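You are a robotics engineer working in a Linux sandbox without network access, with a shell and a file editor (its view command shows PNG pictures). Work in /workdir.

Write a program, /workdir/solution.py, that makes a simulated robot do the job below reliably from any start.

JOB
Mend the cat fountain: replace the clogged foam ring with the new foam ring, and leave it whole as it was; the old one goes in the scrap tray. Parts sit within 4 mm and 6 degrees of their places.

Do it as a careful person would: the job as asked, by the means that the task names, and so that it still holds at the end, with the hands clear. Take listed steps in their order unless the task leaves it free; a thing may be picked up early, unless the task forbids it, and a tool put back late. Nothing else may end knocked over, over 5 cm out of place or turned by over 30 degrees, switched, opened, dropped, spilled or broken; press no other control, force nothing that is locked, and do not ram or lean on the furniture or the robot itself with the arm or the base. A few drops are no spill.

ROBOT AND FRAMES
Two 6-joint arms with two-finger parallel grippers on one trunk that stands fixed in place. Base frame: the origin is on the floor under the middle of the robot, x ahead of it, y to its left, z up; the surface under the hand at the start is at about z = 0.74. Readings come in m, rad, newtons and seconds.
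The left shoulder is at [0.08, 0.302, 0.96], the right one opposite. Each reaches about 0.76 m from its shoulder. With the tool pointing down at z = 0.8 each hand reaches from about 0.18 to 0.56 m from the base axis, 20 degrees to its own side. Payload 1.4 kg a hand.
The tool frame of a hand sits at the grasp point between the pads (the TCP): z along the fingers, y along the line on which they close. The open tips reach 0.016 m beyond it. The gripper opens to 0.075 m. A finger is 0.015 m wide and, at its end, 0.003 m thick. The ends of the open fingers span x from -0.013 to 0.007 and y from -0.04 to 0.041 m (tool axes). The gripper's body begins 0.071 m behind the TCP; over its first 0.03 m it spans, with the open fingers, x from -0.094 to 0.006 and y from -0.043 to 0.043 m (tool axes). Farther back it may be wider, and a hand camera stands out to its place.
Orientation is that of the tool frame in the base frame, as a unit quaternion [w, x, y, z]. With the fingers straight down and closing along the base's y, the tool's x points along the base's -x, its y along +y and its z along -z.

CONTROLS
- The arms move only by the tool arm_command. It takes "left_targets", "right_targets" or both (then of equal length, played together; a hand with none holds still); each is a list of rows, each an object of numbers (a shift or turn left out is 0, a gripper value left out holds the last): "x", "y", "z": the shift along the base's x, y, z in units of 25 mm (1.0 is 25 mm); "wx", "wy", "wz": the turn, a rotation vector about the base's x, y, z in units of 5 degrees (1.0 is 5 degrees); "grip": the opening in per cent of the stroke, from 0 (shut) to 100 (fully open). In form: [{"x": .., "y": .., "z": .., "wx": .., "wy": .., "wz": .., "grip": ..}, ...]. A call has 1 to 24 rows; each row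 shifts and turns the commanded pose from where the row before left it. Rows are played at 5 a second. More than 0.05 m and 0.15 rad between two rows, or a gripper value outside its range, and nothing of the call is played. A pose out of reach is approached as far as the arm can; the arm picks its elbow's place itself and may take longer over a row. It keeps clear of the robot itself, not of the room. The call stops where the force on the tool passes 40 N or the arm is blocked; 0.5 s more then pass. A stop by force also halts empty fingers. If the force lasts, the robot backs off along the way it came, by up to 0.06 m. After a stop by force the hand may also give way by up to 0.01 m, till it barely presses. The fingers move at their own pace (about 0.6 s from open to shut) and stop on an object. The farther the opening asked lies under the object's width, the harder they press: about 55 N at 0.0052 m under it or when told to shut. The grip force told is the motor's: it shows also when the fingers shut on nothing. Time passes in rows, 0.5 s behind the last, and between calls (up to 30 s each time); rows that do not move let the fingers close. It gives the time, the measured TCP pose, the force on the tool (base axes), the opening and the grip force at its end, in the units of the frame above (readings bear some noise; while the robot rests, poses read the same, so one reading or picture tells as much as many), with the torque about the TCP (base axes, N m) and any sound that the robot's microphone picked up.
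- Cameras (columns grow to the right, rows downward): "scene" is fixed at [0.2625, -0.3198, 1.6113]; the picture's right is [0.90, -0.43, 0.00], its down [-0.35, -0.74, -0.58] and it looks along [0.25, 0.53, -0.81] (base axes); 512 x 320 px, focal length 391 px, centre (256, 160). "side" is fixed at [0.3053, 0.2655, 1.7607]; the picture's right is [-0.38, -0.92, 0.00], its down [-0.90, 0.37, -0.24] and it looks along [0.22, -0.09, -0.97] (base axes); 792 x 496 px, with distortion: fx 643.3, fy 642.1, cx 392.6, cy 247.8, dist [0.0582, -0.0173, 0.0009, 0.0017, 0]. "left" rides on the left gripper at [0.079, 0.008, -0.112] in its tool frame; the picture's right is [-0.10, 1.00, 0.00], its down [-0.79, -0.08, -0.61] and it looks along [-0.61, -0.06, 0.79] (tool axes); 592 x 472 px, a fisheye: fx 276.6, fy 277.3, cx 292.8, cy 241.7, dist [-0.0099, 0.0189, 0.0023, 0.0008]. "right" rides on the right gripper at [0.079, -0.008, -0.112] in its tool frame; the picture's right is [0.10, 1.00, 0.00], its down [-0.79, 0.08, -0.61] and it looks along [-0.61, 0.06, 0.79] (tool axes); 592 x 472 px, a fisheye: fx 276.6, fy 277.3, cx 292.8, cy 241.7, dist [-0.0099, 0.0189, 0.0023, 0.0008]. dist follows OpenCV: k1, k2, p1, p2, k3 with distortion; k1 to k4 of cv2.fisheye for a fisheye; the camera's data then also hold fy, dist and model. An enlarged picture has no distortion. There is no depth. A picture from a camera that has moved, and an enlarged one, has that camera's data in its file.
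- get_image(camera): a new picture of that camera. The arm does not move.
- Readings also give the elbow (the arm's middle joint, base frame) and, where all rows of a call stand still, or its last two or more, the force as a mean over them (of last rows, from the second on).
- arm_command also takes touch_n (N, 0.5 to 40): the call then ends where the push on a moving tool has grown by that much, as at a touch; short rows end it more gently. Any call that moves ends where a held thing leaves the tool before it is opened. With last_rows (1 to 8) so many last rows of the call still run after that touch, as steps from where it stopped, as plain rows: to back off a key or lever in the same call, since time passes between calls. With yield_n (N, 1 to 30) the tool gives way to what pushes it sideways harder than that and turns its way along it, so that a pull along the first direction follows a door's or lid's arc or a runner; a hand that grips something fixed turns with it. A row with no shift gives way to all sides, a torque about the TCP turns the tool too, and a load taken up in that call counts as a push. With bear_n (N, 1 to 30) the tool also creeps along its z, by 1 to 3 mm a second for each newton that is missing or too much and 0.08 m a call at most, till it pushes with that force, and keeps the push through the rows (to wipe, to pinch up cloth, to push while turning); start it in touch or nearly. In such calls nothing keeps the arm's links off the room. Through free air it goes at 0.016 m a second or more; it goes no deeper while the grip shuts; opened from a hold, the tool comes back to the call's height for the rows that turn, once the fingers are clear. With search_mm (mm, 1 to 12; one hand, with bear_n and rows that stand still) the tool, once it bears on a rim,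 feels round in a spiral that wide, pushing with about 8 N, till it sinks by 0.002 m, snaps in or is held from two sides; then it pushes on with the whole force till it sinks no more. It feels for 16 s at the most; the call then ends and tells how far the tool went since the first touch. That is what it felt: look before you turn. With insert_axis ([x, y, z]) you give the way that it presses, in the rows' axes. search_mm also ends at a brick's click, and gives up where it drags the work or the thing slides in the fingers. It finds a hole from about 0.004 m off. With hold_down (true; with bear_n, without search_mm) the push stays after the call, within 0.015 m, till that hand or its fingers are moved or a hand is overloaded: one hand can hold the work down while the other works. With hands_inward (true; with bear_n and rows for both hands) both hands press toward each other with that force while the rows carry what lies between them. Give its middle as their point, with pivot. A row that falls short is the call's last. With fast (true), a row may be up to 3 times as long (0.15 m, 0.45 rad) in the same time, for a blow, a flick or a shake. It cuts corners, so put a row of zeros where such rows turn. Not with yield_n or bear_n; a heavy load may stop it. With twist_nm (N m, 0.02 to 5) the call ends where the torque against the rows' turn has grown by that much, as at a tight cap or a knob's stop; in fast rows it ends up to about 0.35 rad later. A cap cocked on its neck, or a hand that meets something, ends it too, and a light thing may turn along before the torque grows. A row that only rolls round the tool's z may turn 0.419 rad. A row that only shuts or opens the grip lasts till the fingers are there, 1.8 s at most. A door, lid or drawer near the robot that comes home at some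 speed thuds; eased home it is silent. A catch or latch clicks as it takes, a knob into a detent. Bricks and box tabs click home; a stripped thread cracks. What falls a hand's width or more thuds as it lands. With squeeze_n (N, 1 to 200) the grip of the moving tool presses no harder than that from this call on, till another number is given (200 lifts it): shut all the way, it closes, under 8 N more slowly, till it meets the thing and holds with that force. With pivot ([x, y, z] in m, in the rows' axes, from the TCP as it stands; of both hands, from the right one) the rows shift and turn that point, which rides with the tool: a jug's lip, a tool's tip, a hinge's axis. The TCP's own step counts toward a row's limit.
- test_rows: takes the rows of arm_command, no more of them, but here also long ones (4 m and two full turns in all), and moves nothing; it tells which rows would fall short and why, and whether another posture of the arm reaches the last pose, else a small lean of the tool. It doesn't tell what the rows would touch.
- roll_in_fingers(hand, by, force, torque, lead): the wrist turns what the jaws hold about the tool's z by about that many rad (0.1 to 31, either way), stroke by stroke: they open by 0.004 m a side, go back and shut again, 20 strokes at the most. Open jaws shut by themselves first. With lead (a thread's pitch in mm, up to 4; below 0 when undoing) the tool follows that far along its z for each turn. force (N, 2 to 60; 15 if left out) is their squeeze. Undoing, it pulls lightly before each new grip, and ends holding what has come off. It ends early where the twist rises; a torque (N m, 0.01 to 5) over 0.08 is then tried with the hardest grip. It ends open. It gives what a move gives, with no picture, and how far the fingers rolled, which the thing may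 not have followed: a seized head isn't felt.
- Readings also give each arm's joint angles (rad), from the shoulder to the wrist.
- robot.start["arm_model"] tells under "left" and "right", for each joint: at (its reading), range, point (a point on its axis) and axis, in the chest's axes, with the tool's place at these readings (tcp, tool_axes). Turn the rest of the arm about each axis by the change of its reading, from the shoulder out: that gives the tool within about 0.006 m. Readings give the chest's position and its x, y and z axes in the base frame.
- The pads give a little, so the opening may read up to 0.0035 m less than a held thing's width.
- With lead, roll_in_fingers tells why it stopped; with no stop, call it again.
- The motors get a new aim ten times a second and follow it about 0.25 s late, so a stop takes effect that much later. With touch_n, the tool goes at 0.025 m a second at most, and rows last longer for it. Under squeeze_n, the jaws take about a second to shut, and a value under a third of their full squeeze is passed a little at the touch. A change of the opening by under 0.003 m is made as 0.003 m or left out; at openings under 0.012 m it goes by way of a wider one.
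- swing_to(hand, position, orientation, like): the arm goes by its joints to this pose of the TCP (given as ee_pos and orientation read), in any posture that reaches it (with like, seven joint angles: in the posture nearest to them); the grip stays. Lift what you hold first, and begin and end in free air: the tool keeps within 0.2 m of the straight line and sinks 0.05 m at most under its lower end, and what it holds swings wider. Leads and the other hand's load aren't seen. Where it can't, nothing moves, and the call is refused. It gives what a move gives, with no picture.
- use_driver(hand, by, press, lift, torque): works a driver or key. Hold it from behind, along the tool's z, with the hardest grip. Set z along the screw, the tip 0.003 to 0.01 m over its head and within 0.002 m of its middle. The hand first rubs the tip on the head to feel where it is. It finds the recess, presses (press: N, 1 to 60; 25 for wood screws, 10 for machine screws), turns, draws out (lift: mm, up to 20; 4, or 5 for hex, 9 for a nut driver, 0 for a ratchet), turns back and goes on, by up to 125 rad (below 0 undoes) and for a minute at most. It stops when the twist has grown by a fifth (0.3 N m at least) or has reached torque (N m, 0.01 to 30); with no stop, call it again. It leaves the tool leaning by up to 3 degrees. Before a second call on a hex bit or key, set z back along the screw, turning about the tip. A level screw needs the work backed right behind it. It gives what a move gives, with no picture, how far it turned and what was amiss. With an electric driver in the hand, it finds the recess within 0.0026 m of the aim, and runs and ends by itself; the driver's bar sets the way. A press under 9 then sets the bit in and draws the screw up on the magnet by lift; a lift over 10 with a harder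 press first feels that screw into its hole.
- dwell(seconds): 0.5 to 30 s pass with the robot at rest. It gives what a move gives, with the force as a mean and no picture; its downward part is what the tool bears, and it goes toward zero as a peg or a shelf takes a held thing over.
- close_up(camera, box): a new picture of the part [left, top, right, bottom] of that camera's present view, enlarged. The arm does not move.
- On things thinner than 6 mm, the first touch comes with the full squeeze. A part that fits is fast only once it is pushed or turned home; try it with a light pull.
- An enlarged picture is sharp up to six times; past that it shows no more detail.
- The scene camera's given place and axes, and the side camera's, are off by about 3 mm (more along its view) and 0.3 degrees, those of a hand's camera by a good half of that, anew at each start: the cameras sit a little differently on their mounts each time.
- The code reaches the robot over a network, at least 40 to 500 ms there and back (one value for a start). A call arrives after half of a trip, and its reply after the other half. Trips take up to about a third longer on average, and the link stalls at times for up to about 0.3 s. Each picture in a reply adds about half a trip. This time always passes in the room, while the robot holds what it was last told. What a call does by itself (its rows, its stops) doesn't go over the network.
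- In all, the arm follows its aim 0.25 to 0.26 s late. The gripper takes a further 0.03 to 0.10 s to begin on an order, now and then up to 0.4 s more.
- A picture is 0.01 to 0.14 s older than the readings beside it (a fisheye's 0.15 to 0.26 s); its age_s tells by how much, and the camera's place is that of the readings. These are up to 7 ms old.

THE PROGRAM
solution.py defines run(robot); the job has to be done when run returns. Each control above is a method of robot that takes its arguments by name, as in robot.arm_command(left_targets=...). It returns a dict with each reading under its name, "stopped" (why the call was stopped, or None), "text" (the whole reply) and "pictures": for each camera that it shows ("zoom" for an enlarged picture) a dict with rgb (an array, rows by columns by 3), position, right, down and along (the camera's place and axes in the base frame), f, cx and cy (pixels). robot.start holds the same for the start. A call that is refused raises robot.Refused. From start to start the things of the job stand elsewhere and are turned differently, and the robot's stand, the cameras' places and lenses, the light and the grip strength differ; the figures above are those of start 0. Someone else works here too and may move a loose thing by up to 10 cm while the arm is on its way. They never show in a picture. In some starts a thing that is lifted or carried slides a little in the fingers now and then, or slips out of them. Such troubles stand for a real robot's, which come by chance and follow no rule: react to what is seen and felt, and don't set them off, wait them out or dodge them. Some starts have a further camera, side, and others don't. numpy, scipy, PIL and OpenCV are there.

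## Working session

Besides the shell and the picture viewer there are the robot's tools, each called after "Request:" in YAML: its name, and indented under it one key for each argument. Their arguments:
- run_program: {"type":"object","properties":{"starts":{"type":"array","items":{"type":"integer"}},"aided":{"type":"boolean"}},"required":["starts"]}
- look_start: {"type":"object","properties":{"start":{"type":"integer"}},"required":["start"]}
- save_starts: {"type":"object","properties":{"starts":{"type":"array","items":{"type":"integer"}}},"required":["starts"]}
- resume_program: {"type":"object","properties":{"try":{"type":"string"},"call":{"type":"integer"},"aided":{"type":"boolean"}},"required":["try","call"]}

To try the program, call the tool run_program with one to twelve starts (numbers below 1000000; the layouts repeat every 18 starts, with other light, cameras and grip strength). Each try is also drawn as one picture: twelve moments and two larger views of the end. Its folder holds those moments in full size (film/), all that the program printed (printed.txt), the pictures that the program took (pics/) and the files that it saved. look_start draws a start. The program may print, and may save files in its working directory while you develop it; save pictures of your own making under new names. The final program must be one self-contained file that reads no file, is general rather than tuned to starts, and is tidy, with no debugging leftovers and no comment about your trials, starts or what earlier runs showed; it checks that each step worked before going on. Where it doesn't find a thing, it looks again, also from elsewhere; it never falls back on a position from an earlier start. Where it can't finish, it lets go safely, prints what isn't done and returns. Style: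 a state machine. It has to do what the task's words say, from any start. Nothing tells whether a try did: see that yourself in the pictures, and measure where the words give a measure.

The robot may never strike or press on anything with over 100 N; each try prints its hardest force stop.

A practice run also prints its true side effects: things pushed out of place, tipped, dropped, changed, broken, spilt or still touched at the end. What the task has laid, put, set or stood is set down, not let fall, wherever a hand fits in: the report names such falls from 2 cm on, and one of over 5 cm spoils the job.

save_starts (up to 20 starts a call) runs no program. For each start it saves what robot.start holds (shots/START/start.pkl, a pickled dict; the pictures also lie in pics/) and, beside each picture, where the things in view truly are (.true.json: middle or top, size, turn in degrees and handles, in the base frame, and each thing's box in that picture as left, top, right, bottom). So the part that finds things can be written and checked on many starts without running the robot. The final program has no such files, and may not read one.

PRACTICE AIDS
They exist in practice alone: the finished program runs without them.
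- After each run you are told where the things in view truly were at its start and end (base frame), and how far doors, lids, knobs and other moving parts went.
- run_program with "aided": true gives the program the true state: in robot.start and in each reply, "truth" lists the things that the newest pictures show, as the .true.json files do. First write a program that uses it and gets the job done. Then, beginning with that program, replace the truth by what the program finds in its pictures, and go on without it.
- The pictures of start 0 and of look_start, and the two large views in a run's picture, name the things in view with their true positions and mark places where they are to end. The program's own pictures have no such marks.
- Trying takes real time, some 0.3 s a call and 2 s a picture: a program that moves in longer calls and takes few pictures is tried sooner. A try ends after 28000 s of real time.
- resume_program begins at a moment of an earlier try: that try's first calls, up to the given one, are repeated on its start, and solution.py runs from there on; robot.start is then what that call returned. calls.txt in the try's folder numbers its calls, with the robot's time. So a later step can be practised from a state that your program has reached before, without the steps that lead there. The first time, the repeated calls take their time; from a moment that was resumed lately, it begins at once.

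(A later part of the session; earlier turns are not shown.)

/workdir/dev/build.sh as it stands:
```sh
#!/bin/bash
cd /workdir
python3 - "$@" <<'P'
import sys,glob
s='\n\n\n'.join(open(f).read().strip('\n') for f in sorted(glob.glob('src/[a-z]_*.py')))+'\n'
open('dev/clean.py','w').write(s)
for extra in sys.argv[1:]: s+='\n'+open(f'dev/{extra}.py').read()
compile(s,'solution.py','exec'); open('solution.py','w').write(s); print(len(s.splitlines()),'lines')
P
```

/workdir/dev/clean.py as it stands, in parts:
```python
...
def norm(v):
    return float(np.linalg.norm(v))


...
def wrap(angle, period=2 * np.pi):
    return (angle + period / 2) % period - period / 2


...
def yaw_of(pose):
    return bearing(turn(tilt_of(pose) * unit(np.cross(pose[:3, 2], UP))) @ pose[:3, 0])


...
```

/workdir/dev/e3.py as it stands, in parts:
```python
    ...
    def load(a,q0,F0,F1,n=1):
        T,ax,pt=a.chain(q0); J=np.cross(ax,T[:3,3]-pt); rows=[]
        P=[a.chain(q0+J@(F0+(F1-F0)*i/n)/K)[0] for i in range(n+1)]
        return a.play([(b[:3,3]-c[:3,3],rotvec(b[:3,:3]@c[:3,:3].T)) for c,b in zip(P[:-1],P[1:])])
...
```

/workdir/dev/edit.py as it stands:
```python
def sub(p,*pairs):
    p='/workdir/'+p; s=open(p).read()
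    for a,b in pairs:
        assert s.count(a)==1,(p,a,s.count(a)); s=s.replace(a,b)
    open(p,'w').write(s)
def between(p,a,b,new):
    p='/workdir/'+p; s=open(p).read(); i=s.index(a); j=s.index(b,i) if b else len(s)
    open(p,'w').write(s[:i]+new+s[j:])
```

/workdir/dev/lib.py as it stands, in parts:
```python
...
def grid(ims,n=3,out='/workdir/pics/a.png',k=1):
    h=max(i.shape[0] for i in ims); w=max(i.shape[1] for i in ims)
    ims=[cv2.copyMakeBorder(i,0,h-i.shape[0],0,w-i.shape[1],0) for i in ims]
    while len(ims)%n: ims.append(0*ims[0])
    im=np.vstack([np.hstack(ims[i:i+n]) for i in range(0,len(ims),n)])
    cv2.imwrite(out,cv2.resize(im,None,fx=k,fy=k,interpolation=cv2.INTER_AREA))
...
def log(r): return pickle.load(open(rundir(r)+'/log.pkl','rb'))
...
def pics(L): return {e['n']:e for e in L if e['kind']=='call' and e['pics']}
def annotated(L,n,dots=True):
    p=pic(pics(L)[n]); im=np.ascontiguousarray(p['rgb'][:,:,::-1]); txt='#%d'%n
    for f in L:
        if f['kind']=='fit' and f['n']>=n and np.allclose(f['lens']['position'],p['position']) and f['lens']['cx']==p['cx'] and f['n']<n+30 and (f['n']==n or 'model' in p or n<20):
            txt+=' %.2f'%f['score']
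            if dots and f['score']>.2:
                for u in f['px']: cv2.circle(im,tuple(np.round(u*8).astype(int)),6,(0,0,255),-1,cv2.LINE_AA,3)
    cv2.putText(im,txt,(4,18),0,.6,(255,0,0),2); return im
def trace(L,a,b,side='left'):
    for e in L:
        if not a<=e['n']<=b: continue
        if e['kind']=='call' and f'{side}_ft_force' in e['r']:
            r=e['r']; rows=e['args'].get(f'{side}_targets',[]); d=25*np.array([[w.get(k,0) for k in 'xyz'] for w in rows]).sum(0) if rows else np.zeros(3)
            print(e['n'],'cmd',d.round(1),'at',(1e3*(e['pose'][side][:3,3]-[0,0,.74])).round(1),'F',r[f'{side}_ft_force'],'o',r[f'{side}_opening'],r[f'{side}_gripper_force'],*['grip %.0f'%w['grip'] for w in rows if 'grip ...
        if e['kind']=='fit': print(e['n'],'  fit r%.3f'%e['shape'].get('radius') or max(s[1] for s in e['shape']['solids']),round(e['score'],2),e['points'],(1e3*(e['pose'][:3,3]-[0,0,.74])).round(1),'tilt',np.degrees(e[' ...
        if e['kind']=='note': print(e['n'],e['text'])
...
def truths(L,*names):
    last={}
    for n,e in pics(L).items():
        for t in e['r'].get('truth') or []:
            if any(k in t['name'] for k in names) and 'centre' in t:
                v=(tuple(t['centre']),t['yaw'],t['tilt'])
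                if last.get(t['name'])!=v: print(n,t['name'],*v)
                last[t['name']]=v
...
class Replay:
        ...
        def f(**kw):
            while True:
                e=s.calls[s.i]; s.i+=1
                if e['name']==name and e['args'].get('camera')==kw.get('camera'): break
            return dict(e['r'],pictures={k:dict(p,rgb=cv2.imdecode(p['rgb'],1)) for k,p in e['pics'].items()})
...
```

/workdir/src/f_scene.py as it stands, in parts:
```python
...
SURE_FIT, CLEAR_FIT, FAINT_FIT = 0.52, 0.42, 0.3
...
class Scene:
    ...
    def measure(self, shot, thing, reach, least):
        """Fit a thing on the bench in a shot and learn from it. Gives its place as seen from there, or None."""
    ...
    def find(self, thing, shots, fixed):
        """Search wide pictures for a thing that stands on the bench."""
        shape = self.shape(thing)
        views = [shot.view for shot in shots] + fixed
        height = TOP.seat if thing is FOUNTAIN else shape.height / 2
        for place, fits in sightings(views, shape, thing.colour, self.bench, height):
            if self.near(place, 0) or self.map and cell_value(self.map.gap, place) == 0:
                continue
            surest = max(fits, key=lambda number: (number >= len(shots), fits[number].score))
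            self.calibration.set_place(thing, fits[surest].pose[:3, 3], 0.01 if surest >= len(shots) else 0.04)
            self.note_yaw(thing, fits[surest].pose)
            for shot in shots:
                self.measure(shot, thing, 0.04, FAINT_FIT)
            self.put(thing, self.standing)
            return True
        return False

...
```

```bash
cd /workdir; python3 -c "
exec(open('dev/lib.py').read())
L=log('45:151'); trace(L,60,80); truths(L,'daisy'); P=pics(L); ims=[annotated(L,n) for n in P if 58<=n<=76]
L=log('45:150'); trace(L,200,222); truths(L,'scrap'); P=pics(L); ims+=[annotated(L,n) for n in P if 203<=n<=205]
grid(ims,3,k=.65)
" | cut -c1-170
```

```text
60 cmd [-0.1 -0.1 -3. ] at [549.7 282.  109. ] F [2.8, -0.8, 0.1] o 0.075 0.0 
61 cmd [ 0.1 -0.5 -3. ] at [550.3 281.9 105.3] F [-1.6, 0.1, 2.3] o 0.075 0.1 
62 cmd [-0.5 -0.4 -3. ] at [549.7 281.8 102.8] F [3.2, -0.1, 0.3] o 0.075 0.1 
63 cmd [0 0 0] at [549.1 281.9 101.3] F [-2.4, -0.9, 0.3] o 0.0517 10.8 grip 0 
64 cmd [-0.  0.  7.] at [548.5 281.9 101.9] F [-3.3, 0.1, -0.9] o 0.0517 10.3 
65 cmd [0.6 0.  7. ] at [548.7 281.6 107.7] F [4.3, -1.0, -0.1] o 0.0517 10.5 
66 cmd [ 0.3  0.3 10.1] at [545.5 281.9 111.6] F [2.7, -0.4, -0.7] o 0.0519 8.0 
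67 cmd [ 3.5  0.1 10.2] at [546.7 281.8 119.5] F [5.1, -0.8, 0.1] o 0.0519 8.2 
68 cmd [ 2.3  0.1 10.1] at [551.  281.5 129. ] F [-0.6, -1.3, -3.2] o 0.0519 8.2 
69 cmd [-2.   0.3  8.1] at [550.  281.7 135.9] F [0.5, -0.5, -2.2] o 0.0519 8.6 
70   fit r0.026 0.18 451.6666666666667 [548.7 282.1 121.8] tilt [-1.4  0.1] moved [-4.1  0.9  4.3]
71   fit r0.026 0.21 276.0 [549.  282.1 121.7] tilt [-1.9  0.1] moved [-3.9  0.9  4.2]
71 #71 take daisy TROUBLE the daisy is not found
71 take daisy #50-71 t99 cpu2.2 left l20 [0.38 0.29]
71 STATE recover daisy
72 cmd [-0. -0.  7.] at [551.9 281.6 145.1] F [2.6, 0.2, -0.5] o 0.0519 8.3 
73 cmd [-1.9  0.1  5.6] at [550.3 281.8 151.3] F [5.3, -1.0, -0.3] o 0.0519 8.3 
73 recover daisy #71-73 t101 cpu0.0 
73 STATE search daisy
73 search daisy #73-73 t101 cpu0.1 
73 STATE park daisy
74 cmd [-172.8    5.8  -93.8] at [379.8 294.3  71.1] F [0.3, -0.6, 2.0] o 0.0519 8.0 
75 cmd [ -2.1  -2.6 -12.6] at [376.3 292.3  57.7] F [0.9, 0.0, 1.5] o 0.0519 7.9 
76 cmd [ 0. -0. -7.] at [376.7 292.5  51.4] F [-0.6, 0.6, 0.7] o 0.0519 7.9 
77 cmd [-0. -0. -7.] at [377.3 292.1  44.4] F [0.4, 0.1, 1.2] o 0.0519 8.0 
78 cmd [ 0. -0. -7.] at [377.2 292.2  37.3] F [-0.7, -0.7, 1.4] o 0.0519 8.1 
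79 cmd [ 0.  0. -7.] at [377.2 291.6  30. ] F [-1.4, 0.4, 0.7] o 0.0519 8.1 
80 cmd [ 0.  -0.  -4.4] at [377.4 292.3  25.4] F [-0.2, 0.4, 1.8] o 0.0519 7.7 
1 daisy spout (0.562, 0.282, 0.839) -112.0 0
53 daisy spout (0.562, 0.282, 0.84) -118.0 0
70 daisy spout (0.564, 0.282, 0.872) -117.0 11
89 daisy spout (0.398, 0.287, 0.756) -143.0 0
418 daisy spout (0.399, 0.286, 0.784) -144.0 0
420 daisy spout (0.569, 0.282, 0.885) -111.0 4
421 daisy spout (0.568, 0.282, 0.885) -111.0 4
425 daisy spout (0.562, 0.28, 0.858) -111.0 0
432 daisy spout (0.561, 0.28, 0.86) -111.0 0
439 daisy spout (0.561, 0.282, 0.86) -111.0 0
462 daisy spout (0.562, 0.282, 0.84) -111.0 0
494 daisy spout (0.562, 0.282, 0.839) -111.0 0
200 cmd [-1.1 -0.1 10. ] at [459.4 380.2 142.8] F [-1.8, -1.1, -1.3] o 0.0559 6.9 
201 cmd [0.7 0.6 8.8] at [460.2 380.8 151.4] F [-0.4, 0.8, -2.2] o 0.0559 6.8 
202   fit r0.029 0.54 590.3333333333333 [466.7 382.1 121.6] tilt [0.8 0.1] moved [-1.5 -0.9  0. ]
202 take clogged ring #172-202 t211 cpu1.1 left l20 [ 0.4583 -0.0189]
202 STATE scrap clogged ring
203 cmd [  -4.4 -407.8  -60.9] at [458.3 -14.9 105.4] F [0.2, -0.9, 1.7] o 0.0559 6.5 
204   fit r0.079 0.15 194.0 [461.9 -19.3  -1.7] tilt [ 0.3 -0.2] moved [ 3.6 -0.3 -5.1]
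205   fit r0.079 0.2 124.0 [456.2 -25.5 -15.9] tilt [0.8 0.7] moved [ -2.1  -6.5 -19.2]
205   fit r0.079 0.2 124.0 [456.2 -25.5 -15.9] tilt [0.8 0.7] moved [ -2.1  -6.5 -19.2]
205 #205 scrap clogged ring TROUBLE the scrap tray is not found
205 scrap clogged ring #202-205 t215 cpu0.4 
205 STATE recover clogged ring
206 cmd [-0. -0.  7.] at [456.4 -12.7 105. ] F [-1.7, 1.5, -0.8] o 0.0559 6.6 
207 cmd [ 1.9 -2.1  7.1] at [456.9 -13.6 107.4] F [-1.3, 1.9, -1.3] o 0.0559 6.5 
208 cmd [ 1.4 -1.2  7.1] at [459.7 -16.9 116.2] F [3.9, -2.9, 0.2] o 0.0559 6.9 
209 cmd [-1.4  2.1 19.9] at [455.1 -12.  124.1] F [0.4, 1.1, -1.5] o 0.0559 7.0 
210 cmd [ 3.2 -2.7 20.3] at [460.9 -17.  147. ] F [-1.1, -0.1, -1.5] o 0.0559 6.4 
211 cmd [-2.6  2.1  6.7] at [458.7 -14.5 153.9] F [1.0, -0.1, -1.2] o 0.0559 6.6 
212   fit r0.029 0.55 595.0 [465.8 -18.7 124.4] tilt [-1.7  0.5] moved [ 0.7  0.3 -0. ]
212 recover clogged ring #205-212 t220 cpu0.3 
212 STATE search clogged ring
215 cmd [-188.    18.9  104.8] at [275.    7.8 269.2] F [2.7, -2.5, 1.7] o 0.0559 7.0 
219 cmd [117.6 154.9  -6.1] at [385.3 156.  268.7] F [-2.6, 1.2, -1.6] o 0.0559 6.4 
222   fit r0.079 0.69 150.0 [457.  -15.2   9. ] tilt [ 2.6 -3.5] moved [-0.5  2.3  5.7]
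222   fit r0.079 0.58 130.0 [449.3 -23.2 -15.6] tilt [ 4.  -3.4] moved [ -8.2  -5.7 -18.9]
222   fit r0.079 0.6 64.0 [463.1 -10.   -1. ] tilt [ 1.7 -0.5] moved [ 3.1 -0.  -4.3]
222   fit r0.079 0.52 65.0 [447.9  -9.2  11.5] tilt [-4.7 -0.1] moved [-12.1   0.8   8.1]
222   fit r0.079 0.64 78.33333333333334 [455.7 -17.4   5.6] tilt [2.4 0.4] moved [-1.8  0.1  2.2]
222   fit r0.079 0.45 72.0 [451.  -24.1  17.9] tilt [-3.7  1.5] moved [-6.5 -6.6 14.5]
222   fit r0.079 0.56 79.0 [460.5 -17.1   2.2] tilt [ 0.5 -0.7] moved [ 3.   0.4 -1.1]
222   fit r0.079 0.48 86.0 [452.1 -14.3  -3.5] tilt [ 0.3 -3.7] moved [-5.4  3.2 -6.8]
222   fit r0.079 0.61 58.0 [479.3 -17.8   3.3] tilt [ 0.1 -0.9] moved [-0.7 -0.3 -0. ]
222   fit r0.079 0.53 58.0 [470.4 -25.   -0.9] tilt [ 0.3 -0.4] moved [-9.6 -7.5 -4.2]
222   fit r0.079 0.59 58.0 [478.7 -17.7   3.6] tilt [-0.3 -0.3] moved [-1.3 -0.2  0.2]
222   fit r0.079 0.41 58.0 [469.2 -16.5  -0.1] tilt [1.  0.8] moved [-10.8   1.   -3.5]
222   fit r0.079 0.57 50.833333333333336 [472.9  -4.7   2.5] tilt [0.9 0.3] moved [ 0.4  2.8 -0.9]
222   fit r0.079 0.41 52.0 [463.9 -14.5   2.2] tilt [0.  0.3] moved [-8.6 -7.  -1.2]
222   fit r0.079 0.72 119.33333333333334 [457.6 -15.9   5.9] tilt [3.1 5.1] moved [-21.6   1.9   2.5]
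222   fit r0.079 0.62 64.0 [465.9  -7.2  -2.7] tilt [ 1.4 -0.4] moved [ 9.6  7.5 -6.1]
222   fit r0.079 0.63 75.99999999999999 [456.7 -16.7   5.5] tilt [2.4 0.6] moved [-0.3 -2.3  2.2]
222   fit r0.079 0.69 61.0 [461.5 -16.7   1.5] tilt [ 0.7 -0.5] moved [ 4.4 -1.2 -1.9]
222 search clogged ring #212-222 t226 cpu1.7 
222 STATE scrap clogged ring
11 scrap tray (0.475, -0.01, 0.752) -90.0 0
```

View /workdir/pics/a.png

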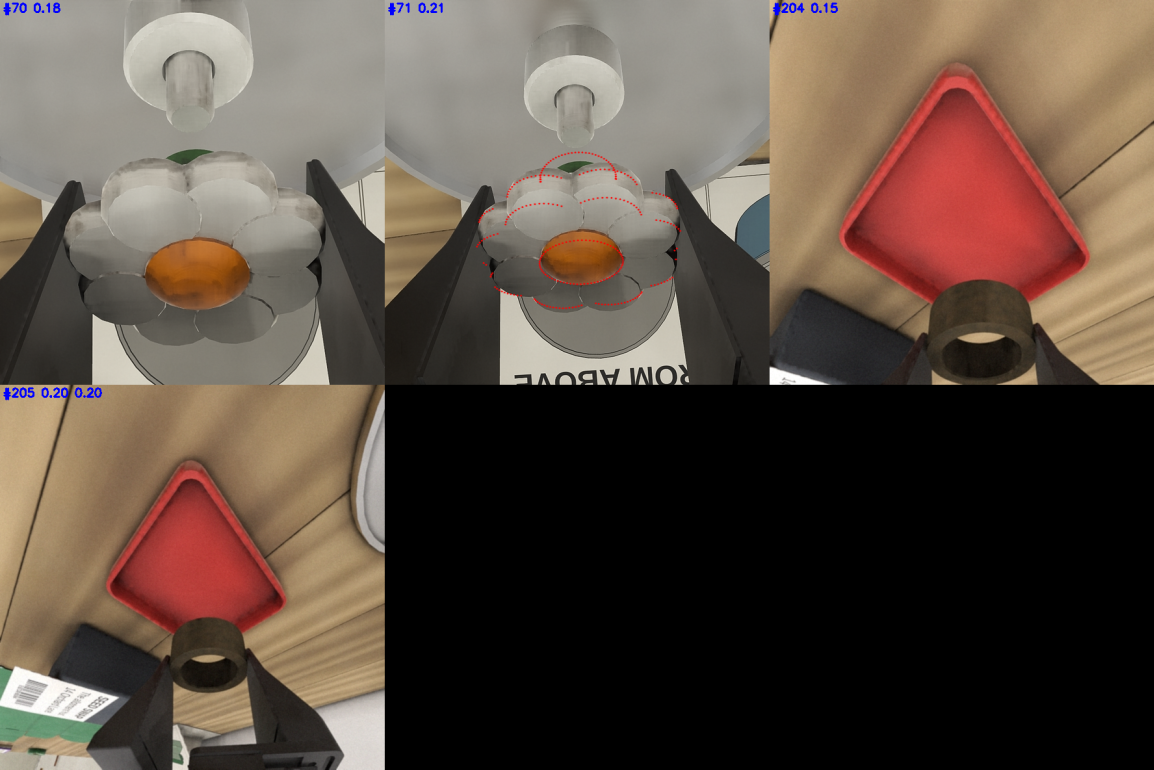

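```bash
cd /workdir; python3 -c "
exec(open('dev/lib.py').read())
L=log('45:150')
for e in L:
    if e['kind']=='fit' and abs(e['shape']['radius']-.079)<.002 and e['n']<240: print(e['n'],round(e['score'],2),round(e['points']),'yaw %.0f'%np.degrees(yaw_of(e['pose'])),'exp %.0f'%np.degrees(yaw_of(e['expected'])),e['pose'][:3,3].round(3),e['lens'].get('model'),round(e['lens']['f']))
" | cut -c1-170 | head -48
```

```text
28 0.61 58 yaw 91 exp 90 [ 0.461 -0.019  0.737] fisheye 277
28 0.48 59 yaw -177 exp 180 [ 0.453 -0.015  0.734] fisheye 277
28 0.68 92 yaw 89 exp 90 [ 0.455 -0.022  0.748] fisheye 277
28 0.58 92 yaw 179 exp 180 [ 0.448 -0.019  0.74 ] fisheye 277
28 0.59 57 yaw 90 exp 90 [ 0.461 -0.021  0.736] fisheye 277
28 0.54 53 yaw -177 exp 180 [ 0.44  -0.015  0.742] fisheye 277
28 0.6 52 yaw 90 exp 90 [ 0.462 -0.017  0.738] fisheye 277
28 0.51 55 yaw -179 exp 180 [ 0.453 -0.012  0.734] fisheye 277
28 0.64 69 yaw 90 exp 90 [ 0.462 -0.015  0.738] fisheye 277
28 0.49 70 yaw -178 exp 180 [ 0.457 -0.014  0.729] fisheye 277
28 0.63 70 yaw 91 exp 90 [ 0.464 -0.008  0.737] fisheye 277
28 0.56 68 yaw 180 exp 180 [ 0.452 -0.005  0.732] fisheye 277
28 0.56 49 yaw 93 exp 90 [ 0.462 -0.011  0.737] fisheye 277
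28 0.52 45 yaw -178 exp 180 [ 0.463 -0.006  0.746] fisheye 277
28 0.62 58 yaw 89 exp 90 [ 0.483 -0.014  0.738] None 440
28 0.45 58 yaw 174 exp 180 [ 0.473 -0.018  0.735] None 440
28 0.54 51 yaw 90 exp 90 [ 0.474 -0.005  0.739] radial 652
28 0.42 52 yaw 180 exp 180 [ 0.465 -0.015  0.739] radial 652
28 0.61 58 yaw 89 exp 90 [ 0.482 -0.015  0.739] None 440
28 0.51 58 yaw -179 exp 180 [ 0.471 -0.023  0.736] None 440
28 0.47 51 yaw 89 exp 90 [ 0.475 -0.009  0.739] radial 652
28 0.33 52 yaw 180 exp 180 [0.459 0.    0.738] radial 652
28 0.66 58 yaw 89 exp 90 [ 0.483 -0.013  0.737] None 440
28 0.41 58 yaw 179 exp 180 [ 0.471 -0.013  0.736] None 440
28 0.54 51 yaw 90 exp 90 [ 0.474 -0.005  0.739] radial 652
28 0.42 52 yaw 180 exp 180 [ 0.466 -0.014  0.739] radial 652
28 0.45 51 yaw 90 exp 90 [ 0.474 -0.005  0.739] radial 652
28 0.34 52 yaw -180 exp 180 [ 0.483 -0.015  0.741] radial 652
28 0.61 58 yaw 91 exp 89 [ 0.462 -0.02   0.735] fisheye 277
28 0.68 92 yaw 89 exp 91 [ 0.455 -0.023  0.749] fisheye 277
28 0.0 0 yaw 89 exp 89 [ 0.459 -0.017  0.74 ] fisheye 277
28 0.6 64 yaw 89 exp 89 [0.447 0.002 0.752] fisheye 277
28 0.6 52 yaw 90 exp 89 [ 0.463 -0.017  0.738] fisheye 277
28 0.64 69 yaw 90 exp 90 [ 0.462 -0.015  0.738] fisheye 277
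28 0.3 30 yaw 111 exp 90 [ 0.462 -0.022  0.739] fisheye 277
28 0.32 74 yaw 110 exp 111 [ 0.458 -0.019  0.742] fisheye 277
28 0.24 45 yaw 114 exp 110 [ 0.458 -0.013  0.739] fisheye 277
28 0.28 50 yaw 99 exp 110 [ 0.438 -0.013  0.737] fisheye 277
204 0.15 194 yaw 109 exp 110 [ 0.462 -0.019  0.738] None 423
205 0.2 124 yaw 108 exp 110 [ 0.456 -0.025  0.724] None 302
205 0.2 124 yaw 108 exp 110 [ 0.456 -0.025  0.724] None 302
222 0.69 150 yaw 89 exp 90 [ 0.457 -0.015  0.749] fisheye 277
222 0.58 130 yaw 179 exp 180 [ 0.449 -0.023  0.724] fisheye 277
222 0.6 64 yaw 91 exp 90 [ 0.463 -0.01   0.739] fisheye 277
222 0.52 65 yaw -179 exp 180 [ 0.448 -0.009  0.751] fisheye 277
222 0.64 78 yaw 89 exp 90 [ 0.456 -0.017  0.746] fisheye 277
222 0.45 72 yaw 177 exp 180 [ 0.451 -0.024  0.758] fisheye 277
222 0.56 79 yaw 90 exp 90 [ 0.461 -0.017  0.742] fisheye 277
```

```bash
cd /workdir; cat > dev/t27.py <<'P'
exec(open('/workdir/dev/lib.py').read())
import collections
R=collections.defaultdict(list)
for d in sorted(glob.glob('/workdir/runs/04[0-9]_*')):
    try: L=pickle.load(open(d+'/log.pkl','rb'))
    except Exception: continue
    n0=[e['n'] for e in L if e['kind']=='note' and e['text'].startswith('survey')][0]
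    F=[e for e in L if e['kind']=='fit' and e['n']<=n0 and abs(e['reach']-.04)<1e-6]
    for e in F:
        k=round(e['shape']['radius'],3); good=[f for f in F if round(f['shape']['radius'],3)==k and f['score']>.45]
        if not good or e['score']<.3: continue
        R[k].append((round(float(e['score']),2),int(e['points']),int(1e3*norm((e['pose']-e['expected'])[:3,3])),int(np.degrees(wrap(yaw_of(e['pose'])-yaw_of(good[0]['pose']),np.pi))) if k==.079 else 0))
for k,v in R.items():
    v.sort(); print(k,len(v),'low:',[x for x in v if x[0]<.44][:40]); print('   median',v[len(v)//2])
P
python3 dev/t27.py
```

```text
0.086 106 low: [(0.4, 25, 3, 0)]
   median (0.63, 142, 14, 0)
0.079 118 low: [(0.3, 30, 7, 20), (0.32, 74, 5, 19), (0.33, 38, 41, -1)]
   median (0.63, 36, 12, -2)
0.029 116 low: [(0.36, 22, 2, 0), (0.41, 22, 2, 0)]
   median (0.8, 52, 1, 0)
```

```bash
cd /workdir; python3 - <<'P'
exec(open('dev/edit.py').read())
sub('src/f_scene.py',("self.measure(shot, thing, 0.04, FAINT_FIT)","self.measure(shot, thing, 0.04, CLEAR_FIT)"))
P
dev/build.sh probe
```

```text
2130 lines
```

Request:
run_program:
  starts: [154,155,156,158,159,160,161,162,163]
  aided: true

```text
start 154: the program ran to its end; ended at 552 s after 468 calls; force stops 1, the hardest at 40 N; side effects: none; picture: runs/046_start154/film.png
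truly, at the start (base frame, m): cat fountain bowl middle [0.537, 0.163, 0.789], turned -65.0 degrees; new foam ring middle [0.431, -0.03, 0.754], turned 63.0 degrees; fountain top middle [0.537, 0.163, 0.812], turned -65.0 degrees; daisy spout middle [0.537, 0.163, 0.839], turned -65.0 degrees; scrap top [0.525, -0.16, 0.744], turned -90.0 degrees; scrap tray middle [0.525, -0.16, 0.752], turned -90.0 degrees; label middle [0.479, -0.35, 0.815], turned -90.0 degrees
truly, at the end (base frame, m): cat fountain bowl middle [0.536, 0.163, 0.789], turned -65.0 degrees; new foam ring middle [0.537, 0.162, 0.76], turned 89.0 degrees; fountain top middle [0.536, 0.164, 0.812], turned -65.0 degrees; daisy spout middle [0.536, 0.163, 0.839], turned -65.0 degrees; clogged foam ring middle [0.507, -0.142, 0.758], turned -94.0 degrees; scrap top [0.525, -0.157, 0.744], turned -90.0 degrees; label middle [0.479, -0.35, 0.815], turned -90.0 degrees; mailer left inner wall middle [0.44, -0.496, 0.741], turned to 0.0 degrees (shut 90.0, open 0.0); mailer left front ear middle [0.343, -0.587, 0.741], turned to -0.0 degrees (shut 90.0, open 0.0); label feeder middle [0.516, -0.35, 0.777], turned -90.0 degrees; mailer left wall top middle [0.44, -0.535, 0.741], turned to -0.0 degrees (shut 90.0, open 0.0); mailer left outer wall middle [0.44, -0.575, 0.741], turned to 0.0 degrees (shut 90.0, open 0.0); scrap tray middle [0.525, -0.157, 0.752], turned -90.0 degrees
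truly, parts that move: mailer left front ear turns from 90 (shut) to 0 (open) degrees: -0 at the start, -0 to -0 on the way, -0 at the end; mailer left inner wall turns from 90 (shut) to 0 (open) degrees: 0 at the start, 0 to 0 on the way, 0 at the end; mailer left wall top turns from 90 (shut) to 0 (open) degrees: -0 at the start, -0 to -0 on the way, -0 at the end; mailer left outer wall turns from 90 (shut) to 0 (open) degrees: 0 at the start, 0 to 0 on the way, 0 at the end; mailer front wall turns from 90 (shut) to 0 (open) degrees: 0 at the start, 0 to 0 on the way, 0 at the end; mailer left back ear turns from 90 (shut) to 0 (open) degrees: 0 at the start, 0 to 0 on the way, 0 at the end; mailer back wall turns from 90 (shut) to 0 (open) degrees: -0 at the start, -0 to -0 on the way, -0 at the end; mailer right front ear turns from 90 (shut) to 0 (open) degrees: -0 at the start, -0 to -0 on the way, -0 at the end
The fountain is mended and the clogged ring is in the scrap tray.

start 155: the simulator could not run this start; take another

start 156: the program did not end by itself; ended at 35 s after 28 calls; force stops 0; side effects: none; picture: runs/046_start156/film.png
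truly, at the start (base frame, m): cat fountain bowl middle [0.469, 0.206, 0.789], turned -107.0 degrees; new foam ring middle [0.399, -0.014, 0.754], turned -69.0 degrees; fountain top middle [0.469, 0.206, 0.812], turned -107.0 degrees; daisy spout middle [0.469, 0.206, 0.839], turned -107.0 degrees; scrap top [0.696, -0.025, 0.744], turned -45.0 degrees; rain roof middle [0.074, 0.513, 0.758], turned 45.0 degrees
truly, at the end (base frame, m): cat fountain bowl middle [0.469, 0.206, 0.789], turned -107.0 degrees; new foam ring middle [0.399, -0.014, 0.754], turned -69.0 degrees; fountain top middle [0.469, 0.206, 0.812], turned -107.0 degrees; daisy spout middle [0.469, 0.206, 0.839], turned -107.0 degrees; scrap top [0.696, -0.025, 0.744], turned -45.0 degrees; rain roof middle [0.074, 0.513, 0.758], turned 45.0 degrees; seed tube middle [0.127, 0.643, 0.79], turned 45.0 degrees

start 158: the program ran to its end; ended at 524 s after 474 calls; force stops 0; side effects: none; picture: runs/046_start158/film.png
truly, at the start (base frame, m): cat fountain bowl middle [0.541, 0.165, 0.789], turned -42.0 degrees; new foam ring middle [0.481, -0.014, 0.754], turned -121.0 degrees; fountain top middle [0.541, 0.165, 0.812], turned -42.0 degrees; daisy spout middle [0.541, 0.165, 0.839], turned -42.0 degrees; scrap top [0.575, -0.16, 0.744], turned -90.0 degrees; scrap tray middle [0.575, -0.16, 0.752], turned -90.0 degrees; label middle [0.529, -0.35, 0.815], turned -90.0 degrees
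truly, at the end (base frame, m): cat fountain bowl middle [0.54, 0.164, 0.789], turned -42.0 degrees; new foam ring middle [0.54, 0.165, 0.76], turned -100.0 degrees; fountain top middle [0.539, 0.164, 0.812], turned -41.0 degrees; daisy spout middle [0.54, 0.164, 0.839], turned -43.0 degrees; clogged foam ring middle [0.555, -0.144, 0.758], turned -68.0 degrees; scrap top [0.574, -0.159, 0.744], turned -90.0 degrees; label middle [0.529, -0.35, 0.815], turned -90.0 degrees; mailer left front ear middle [0.393, -0.587, 0.741], turned to -0.0 degrees (shut 90.0, open 0.0); mailer left inner wall middle [0.49, -0.496, 0.741], turned to 0.0 degrees (shut 90.0, open 0.0); label feeder middle [0.566, -0.35, 0.777], turned -90.0 degrees; mailer left wall top middle [0.49, -0.535, 0.741], turned to -0.0 degrees (shut 90.0, open 0.0); mailer left outer wall middle [0.49, -0.575, 0.741], turned to 0.0 degrees (shut 90.0, open 0.0)
truly, parts that move: mailer left front ear turns from 90 (shut) to 0 (open) degrees: -0 at the start, -0 to -0 on the way, -0 at the end; mailer left inner wall turns from 90 (shut) to 0 (open) degrees: 0 at the start, 0 to 0 on the way, 0 at the end; mailer left wall top turns from 90 (shut) to 0 (open) degrees: -0 at the start, -0 to -0 on the way, -0 at the end; mailer left outer wall turns from 90 (shut) to 0 (open) degrees: 0 at the start, 0 to 0 on the way, 0 at the end; mailer front wall turns from 90 (shut) to 0 (open) degrees: 0 at the start, 0 to 0 on the way, 0 at the end; mailer left back ear turns from 90 (shut) to 0 (open) degrees: 0 at the start, 0 to 0 on the way, 0 at the end
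The fountain is mended and the clogged ring is in the scrap tray.

start 159: the program ran to its end; ended at 674 s after 461 calls; force stops 0; side effects: none; picture: runs/046_start159/film.png
truly, at the start (base frame, m): cat fountain bowl middle [0.547, 0.368, 0.789], turned -140.0 degrees; new foam ring middle [0.486, 0.129, 0.754], turned -52.0 degrees; fountain top middle [0.547, 0.368, 0.812], turned -140.0 degrees; daisy spout middle [0.547, 0.368, 0.839], turned -140.0 degrees; scrap top [0.625, -0.01, 0.744], turned -90.0 degrees; label middle [0.579, -0.2, 0.815], turned -90.0 degrees; scrap tray middle [0.625, -0.01, 0.752], turned -90.0 degrees
truly, at the end (base frame, m): cat fountain bowl middle [0.547, 0.368, 0.789], turned -140.0 degrees; new foam ring middle [0.547, 0.368, 0.76], turned -21.0 degrees; fountain top middle [0.547, 0.367, 0.812], turned -140.0 degrees; daisy spout middle [0.547, 0.368, 0.839], turned -138.0 degrees; clogged foam ring middle [0.628, -0.014, 0.758], turned -176.0 degrees; scrap top [0.625, -0.01, 0.744], turned -90.0 degrees; mailer left front ear middle [0.443, -0.437, 0.741], turned to -0.0 degrees (shut 90.0, open 0.0); mailer front wall middle [0.442, -0.56, 0.741], turned to 0.0 degrees (shut 90.0, open 0.0); mailer left inner wall middle [0.54, -0.346, 0.741], turned to 0.0 degrees (shut 90.0, open 0.0); mailer left wall top middle [0.54, -0.385, 0.741], turned to -0.0 degrees (shut 90.0, open 0.0); mailer left outer wall middle [0.54, -0.425, 0.741], turned to 0.0 degrees (shut 90.0, open 0.0); label middle [0.579, -0.2, 0.815], turned -90.0 degrees
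truly, parts that move: mailer left front ear turns from 90 (shut) to 0 (open) degrees: -0 at the start, -0 to -0 on the way, -0 at the end; mailer front wall turns from 90 (shut) to 0 (open) degrees: 0 at the start, 0 to 0 on the way, 0 at the end; mailer left wall top turns from 90 (shut) to 0 (open) degrees: -0 at the start, -0 to -0 on the way, -0 at the end; mailer left inner wall turns from 90 (shut) to 0 (open) degrees: 0 at the start, 0 to 0 on the way, 0 at the end; mailer left outer wall turns from 90 (shut) to 0 (open) degrees: 0 at the start, 0 to 0 on the way, 0 at the end; mailer right front ear turns from 90 (shut) to 0 (open) degrees: -0 at the start, -0 to -0 on the way, -0 at the end; mailer right outer wall turns from 90 (shut) to 0 (open) degrees: 0 at the start, 0 to 0 on the way, 0 at the end; mailer left back ear turns from 90 (shut) to 0 (open) degrees: 0 at the start, 0 to 0 on the way, 0 at the end
The fountain is mended and the clogged ring is in the scrap tray.

start 160: the simulator could not run this start; take another

start 161: the program ran to its end; ended at 626 s after 554 calls; force stops 0; side effects: none; picture: runs/046_start161/film.png
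truly, at the start (base frame, m): cat fountain bowl middle [0.551, 0.154, 0.789], turned -42.0 degrees; new foam ring middle [0.337, -0.013, 0.754], turned -10.0 degrees; fountain top middle [0.551, 0.154, 0.812], turned -42.0 degrees; daisy spout middle [0.551, 0.154, 0.839], turned -42.0 degrees; scrap top [0.497, -0.097, 0.744], turned -109.0 degrees; scrap tray middle [0.497, -0.097, 0.752], turned -109.0 degrees
truly, at the end (base frame, m): cat fountain bowl middle [0.543, 0.157, 0.789], turned -42.0 degrees; new foam ring middle [0.543, 0.158, 0.76], turned 23.0 degrees; carbon filter middle [0.544, 0.157, 0.787], turned -42.0 degrees; fountain top middle [0.544, 0.156, 0.812], turned -42.0 degrees; daisy spout middle [0.543, 0.157, 0.839], turned -42.0 degrees; clogged foam ring middle [0.497, -0.096, 0.758], turned -60.0 degrees; scrap top [0.497, -0.097, 0.744], turned -109.0 degrees; label middle [0.479, -0.4, 0.815], turned -90.0 degrees; label feeder middle [0.516, -0.4, 0.777], turned -90.0 degrees; mailer left inner wall middle [0.44, -0.546, 0.741], turned to 0.0 degrees (shut 90.0, open 0.0); mailer left front ear middle [0.343, -0.637, 0.741], turned to -0.0 degrees (shut 90.0, open 0.0); mailer left wall top middle [0.44, -0.585, 0.741], turned to -0.0 degrees (shut 90.0, open 0.0); mailer left outer wall middle [0.44, -0.625, 0.741], turned to 0.0 degrees (shut 90.0, open 0.0); rain roof middle [0.465, 0.61, 0.758], turned 0.0 degrees; eye nut middle [0.356, 0.69, 0.761], turned 0.0 degrees
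truly, parts that move: mailer left inner wall turns from 90 (shut) to 0 (open) degrees: 0 at the start, 0 to 0 on the way, 0 at the end; mailer left front ear turns from 90 (shut) to 0 (open) degrees: -0 at the start, -0 to -0 on the way, -0 at the end; mailer left wall top turns from 90 (shut) to 0 (open) degrees: -0 at the start, -0 to -0 on the way, -0 at the end; mailer left outer wall turns from 90 (shut) to 0 (open) degrees: 0 at the start, 0 to 0 on the way, 0 at the end; mailer front wall turns from 90 (shut) to 0 (open) degrees: 0 at the start, 0 to 0 on the way, 0 at the end; mailer left back ear turns from 90 (shut) to 0 (open) degrees: 0 at the start, 0 to 0 on the way, 0 at the end
#191 take clogged ring TROUBLE  1 (left hand): the held thing left the tool; the commanded 
The fountain is mended and the clogged ring is in the scrap tray.

start 162: the program ran to its end; ended at 759 s after 522 calls; force stops 0; side effects: none; picture: runs/046_start162/film.png
truly, at the start (base frame, m): cat fountain bowl middle [0.553, 0.295, 0.789], turned -77.0 degrees; new foam ring middle [0.422, 0.055, 0.754], turned 4.0 degrees; fountain top middle [0.553, 0.295, 0.812], turned -77.0 degrees; daisy spout middle [0.553, 0.295, 0.839], turned -77.0 degrees; scrap top [0.525, -0.06, 0.744], turned -90.0 degrees; scrap tray middle [0.525, -0.06, 0.752], turned -90.0 degrees; label middle [0.479, -0.25, 0.815], turned -90.0 degrees; label feeder middle [0.516, -0.25, 0.777], turned -90.0 degrees; eye nut middle [0.356, 0.84, 0.761], turned 0.0 degrees; rain roof middle [0.465, 0.76, 0.758], turned 0.0 degrees
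truly, at the end (base frame, m): cat fountain bowl middle [0.552, 0.294, 0.789], turned -77.0 degrees; new foam ring middle [0.554, 0.294, 0.76], turned 41.0 degrees; fountain top middle [0.552, 0.294, 0.812], turned -77.0 degrees; daisy spout middle [0.552, 0.294, 0.839], turned -77.0 degrees; clogged foam ring middle [0.532, -0.067, 0.758], turned -114.0 degrees; scrap top [0.526, -0.061, 0.744], turned -90.0 degrees; mailer left front ear middle [0.343, -0.487, 0.741], turned to -0.0 degrees (shut 90.0, open 0.0); label middle [0.479, -0.25, 0.815], turned -90.0 degrees; mailer left inner wall middle [0.44, -0.396, 0.741], turned to 0.0 degrees (shut 90.0, open 0.0); mailer left wall top middle [0.44, -0.435, 0.741], turned to -0.0 degrees (shut 90.0, open 0.0); mailer left outer wall middle [0.44, -0.475, 0.741], turned to 0.0 degrees (shut 90.0, open 0.0); mailer front wall middle [0.342, -0.61, 0.741], turned to 0.0 degrees (shut 90.0, open 0.0); label feeder middle [0.516, -0.25, 0.777], turned -90.0 degrees; mailer middle [0.44, -0.61, 0.741], turned -90.0 degrees; mailer left back ear middle [0.537, -0.487, 0.741], turned to 0.0 degrees (shut 90.0, open 0.0)
truly, parts that move: mailer left front ear turns from 90 (shut) to 0 (open) degrees: -0 at the start, -0 to -0 on the way, -0 at the end; mailer left inner wall turns from 90 (shut) to 0 (open) degrees: 0 at the start, 0 to 0 on the way, 0 at the end; mailer left wall top turns from 90 (shut) to 0 (open) degrees: -0 at the start, -0 to -0 on the way, -0 at the end; mailer left outer wall turns from 90 (shut) to 0 (open) degrees: 0 at the start, 0 to 0 on the way, 0 at the end; mailer front wall turns from 90 (shut) to 0 (open) degrees: 0 at the start, 0 to 0 on the way, 0 at the end; mailer left back ear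 turns from 90 (shut) to 0 (open) degrees: 0 at the start, 0 to 0 on the way, 0 at the end; mailer right front ear turns from 90 (shut) to 0 (open) degrees: -0 at the start, -0 to -0 on the way, -0 at the end; mailer back wall turns from 90 (shut) to 0 (open) degrees: -0 at the start, -0 to -0 on the way, -0 at the end
#246 take new ring TROUBLE  1 (left hand): the held thing left the tool; the commanded 
The fountain is mended and the clogged ring is in the scrap tray.

start 163: the program ran to its end; ended at 592 s after 479 calls; force stops 0; side effects: none; picture: runs/046_start163/film.png
truly, at the start (base frame, m): cat fountain bowl middle [0.511, 0.243, 0.789], turned -127.0 degrees; new foam ring middle [0.325, 0.233, 0.754], turned 23.0 degrees; fountain top middle [0.511, 0.243, 0.812], turned -127.0 degrees; daisy spout middle [0.511, 0.243, 0.839], turned -127.0 degrees; scrap top [0.404, 0.019, 0.744], turned -177.0 degrees; label middle [0.479, -0.25, 0.815], turned -90.0 degrees; label feeder middle [0.516, -0.25, 0.777], turned -90.0 degrees; mailer left inner wall middle [0.44, -0.396, 0.741], turned to 0.0 degrees (shut 90.0, open 0.0); mailer left wall top middle [0.44, -0.435, 0.741], turned to -0.0 degrees (shut 90.0, open 0.0); mailer left outer wall middle [0.44, -0.475, 0.741], turned to 0.0 degrees (shut 90.0, open 0.0); mailer left front ear middle [0.343, -0.487, 0.741], turned to -0.0 degrees (shut 90.0, open 0.0); mailer left back ear middle [0.537, -0.487, 0.741], turned to 0.0 degrees (shut 90.0, open 0.0); mailer left lid wing middle [0.635, -0.496, 0.741], turned to 0.0 degrees (shut 90.0, open 0.0); mailer middle [0.44, -0.61, 0.741], turned -90.0 degrees; mailer front wall middle [0.342, -0.61, 0.741], turned to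 0.0 degrees (shut 90.0, open 0.0); scrap tray middle [0.404, 0.019, 0.752], turned -177.0 degrees
truly, at the end (base frame, m): cat fountain bowl middle [0.511, 0.242, 0.789], turned -127.0 degrees; new foam ring middle [0.51, 0.243, 0.76], turned 33.0 degrees; fountain top middle [0.511, 0.243, 0.812], turned -127.0 degrees; daisy spout middle [0.511, 0.242, 0.839], turned -127.0 degrees; clogged foam ring middle [0.408, 0.014, 0.758], turned -161.0 degrees; scrap top [0.404, 0.019, 0.744], turned -177.0 degrees; mailer left front ear middle [0.343, -0.487, 0.741], turned to -0.0 degrees (shut 90.0, open 0.0); label middle [0.479, -0.25, 0.815], turned -90.0 degrees; mailer left inner wall middle [0.44, -0.396, 0.741], turned to 0.0 degrees (shut 90.0, open 0.0); mailer left wall top middle [0.44, -0.435, 0.741], turned to -0.0 degrees (shut 90.0, open 0.0); mailer left outer wall middle [0.44, -0.475, 0.741], turned to 0.0 degrees (shut 90.0, open 0.0); mailer front wall middle [0.342, -0.61, 0.741], turned to 0.0 degrees (shut 90.0, open 0.0); label feeder middle [0.516, -0.25, 0.777], turned -90.0 degrees; mailer middle [0.44, -0.61, 0.741], turned -90.0 degrees; mailer left back ear middle [0.537, -0.487, 0.741], turned to 0.0 degrees (shut 90.0, open 0.0)
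truly, parts that move: mailer left inner wall turns from 90 (shut) to 0 (open) degrees: 0 at the start, 0 to 0 on the way, 0 at the end; mailer left wall top turns from 90 (shut) to 0 (open) degrees: -0 at the start, -0 to -0 on the way, -0 at the end; mailer left outer wall turns from 90 (shut) to 0 (open) degrees: 0 at the start, 0 to 0 on the way, 0 at the end; mailer left front ear turns from 90 (shut) to 0 (open) degrees: -0 at the start, -0 to -0 on the way, -0 at the end; mailer left back ear turns from 90 (shut) to 0 (open) degrees: 0 at the start, 0 to 0 on the way, 0 at the end; mailer left lid wing turns from 90 (shut) to 0 (open) degrees: 0 at the start, 0 to 0 on the way, 0 at the end; mailer front wall turns from 90 (shut) to 0 (open) degrees: 0 at the start, 0 to 0 on the way, 0 at the end; mailer right front ear turns from 90 (shut) to 0 (open) degrees: -0 at the start, -0 to -0 on the way, -0 at the end
The fountain is mended and the clogged ring is in the scrap tray.
```

```bash
cd /workdir; ls -la runs/046_start156 runs/046_start155 runs/046_start160 2>&1 | head -40; cat runs/046_start156/printed.txt | tail -20; tail -5 runs/046_start156/calls.txt; free -m; df -h /workdir /tmp | cat; du -sh runs; uptime; dmesg 2>/dev/null | tail -5
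```

```text
runs/046_start155:
total 120
drwxr-xr-x   4 agent agent   4096 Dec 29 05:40 .
drwxr-xr-x 123 agent agent   4096 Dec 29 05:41 ..
drwxr-xr-x   2 agent agent   4096 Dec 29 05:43 .link
drwxr-xr-x   2 agent agent   4096 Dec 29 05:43 pics
-rw-r--r--   1 agent agent      0 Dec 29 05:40 printed.txt
-rw-r--r--   1 agent agent 102935 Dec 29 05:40 solution.py

runs/046_start156:
total 1560
drwxr-xr-x   4 agent agent    4096 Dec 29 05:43 .
drwxr-xr-x 123 agent agent    4096 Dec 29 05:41 ..
-rw-r--r--   1 agent agent     564 Jan  1  1970 calls.txt
drwxr-xr-x   2 agent agent    4096 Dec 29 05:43 film
-rw-r--r--   1 agent agent 1469156 Jan  1  1970 film.png
drwxr-xr-x   2 agent agent    4096 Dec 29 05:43 pics
-rw-r--r--   1 agent agent       0 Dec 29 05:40 printed.txt
-rw-r--r--   1 agent agent  102935 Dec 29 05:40 solution.py

runs/046_start160:
total 120
drwxr-xr-x   4 agent agent   4096 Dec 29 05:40 .
drwxr-xr-x 123 agent agent   4096 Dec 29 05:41 ..
drwxr-xr-x   2 agent agent   4096 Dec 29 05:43 .link
drwxr-xr-x   2 agent agent   4096 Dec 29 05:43 pics
-rw-r--r--   1 agent agent      0 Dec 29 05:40 printed.txt
-rw-r--r--   1 agent agent 102935 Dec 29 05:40 solution.py
24 31.2 s get_image
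25 33.7 s arm_command
26 33.9 s get_image
27 34.3 s get_image
28 34.7 s get_image
               total        used        free      shared  buff/cache   available
Mem:            3984         331        3500          13         379        3653
Swap:              0           0           0
Filesystem      Size  Used Avail Use% Mounted on
/dev/vda        252G  5.9G   76G   8% /
/dev/vda        252G  5.9G   76G   8% /
4.4G	runs
 06:06:32 up  4:22,  0 users,  load average: 0.18, 1.33, 3.96
```

```bash
cd /workdir; python3 -c "
exec(open('dev/lib.py').read())
L=log('46:154'); n=[e['n'] for e in L if e['kind']=='note' and 'stopped' in e['text']]; print([e['text'] for e in L if e['kind']=='note' and ('stopped' in e['text'] or 'heard' in e['text'])]); trace(L,n[-1]-22,n[-1]+4)
" | cut -c1-230
```

```text
['  #47  heard: pop', '  #458 stopped in row 2 (left hand): the force on the tool passed its limit at 40 N (the readings are from after the stop); the commanded pose is now the measured one heard: snap']
436 cmd [-0.1 -0.1  4. ] at [536.4 154.7 138.6] F [7.9, -2.2, 1.1] o 0.027 0.0 
437   fit r0.086 0.61 412.0 [541.6 153.2  -1.4] tilt [-0.  0.] moved [-0.  -0.5 -0.1]
438 cmd [ 0.   0.1 -3. ] at [537.7 155.  138.1] F [-1.3, -0.1, -0.1] o 0.027 0.1 
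439 cmd [-1.3 -0.2 -3. ] at [535.4 154.1 134.8] F [7.7, -2.3, 0.4] o 0.027 0.1 
440 cmd [ 0.9  0.7 -3. ] at [536.4 154.9 133.6] F [3.4, -1.1, 0.3] o 0.027 0.1 
441 cmd [-0.1 -0.1 -3. ] at [536.9 155.  132.5] F [2.5, -1.0, 0.2] o 0.027 0.0 
442 cmd [-0.6 -0.2 -3. ] at [536.7 155.2 129.9] F [1.4, 0.0, 1.1] o 0.027 0.0 
443 cmd [-0.3 -0.4 -2.9] at [537.1 155.1 129.6] F [2.6, 0.1, 0.4] o 0.027 0.0 
444 cmd [-0.8 -0.3 -2.9] at [537.1 154.9 128.5] F [0.6, -0.6, 2.1] o 0.027 0.0 
445 cmd [-0.8 -0.1 -2.9] at [536.6 154.8 127. ] F [-7.0, 1.6, 0.7] o 0.027 0.1 
446 cmd [-0.3 -0.  -3. ] at [536.4 154.3 127.1] F [-1.8, 1.2, 1.8] o 0.027 0.1 
447 cmd [-0.1  0.5 -3. ] at [537.1 155.1 127.1] F [3.5, -1.4, 4.3] o 0.027 0.1 
448 cmd [ 2.6  0.4 12.2] at [537.  155.2 127.4] F [-2.2, 0.1, 0.9] o 0.027 0.0 
449 cmd [-4.8  1.4 -7.8] at [536.9 155.4 127.2] F [-2.0, 0.0, 1.3] o 0.027 0.2 
450 cmd [-5.   1.5 -7.6] at [536.7 155.2 126.6] F [1.0, -1.0, 5.2] o 0.027 0.4 
451 cmd [-5.1  1.5 -7.5] at [536.6 155.6 126.3] F [-1.7, 0.5, 5.5] o 0.027 0.3 
452 cmd [-5.2  1.5 -7.3] at [536.5 155.5 126.1] F [0.6, -0.4, 7.6] o 0.027 0.1 
453 cmd [-5.3  1.6 -7.1] at [536.3 155.8 125.8] F [-1.5, 1.4, 9.3] o 0.027 0.1 
454 cmd [-5.5  1.6 -7. ] at [536.1 155.8 125.3] F [-3.5, 0.2, 10.6] o 0.027 0.1 
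455 cmd [-5.6  1.6 -6.8] at [535.7 155.4 124.9] F [-3.1, 1.4, 12.5] o 0.027 0.2 
456 cmd [-5.7  1.6 -6.6] at [535.8 156.1 124.8] F [1.2, -0.2, 14.9] o 0.027 0.7 
457 cmd [-5.8  1.7 -6.4] at [535.3 155.9 124.4] F [-0.3, 0.3, 16.8] o 0.027 0.1 
458 cmd [-5.9  1.7 -6.3] at [536.8 155.  126.3] F [0.0, -0.3, 0.3] o 0.027 0.1 stopped in row 2 (left hand): the force on the tool passed its limit at 40 N (the readings are from after the stop); the commanded pose is now the meas
458   #458 stopped in row 2 (left hand): the force on the tool passed its limit at 40 N (the readings are from after the stop); the commanded pose is now the measured one heard: snap
459 cmd [-0.  0.  7.] at [533.1 156.4 127.9] F [-3.1, 0.2, -1.7] o 0.027 0.1 
460 cmd [ 3.8 -1.3  6.8] at [536.2 155.6 132.7] F [2.3, -0.2, -0.7] o 0.027 0.0 
461 cmd [ 0.6 -0.6 19.9] at [537.8 155.6 148. ] F [-3.4, 0.9, -2.6] o 0.027 0.1 
462 cmd [-0.9 -0.6 17.6] at [535.9 155.7 165.4] F [5.4, -0.8, -0.2] o 0.027 0.0 
462 press  #431-462 t542 cpu1.0 
462 STATE check 
```

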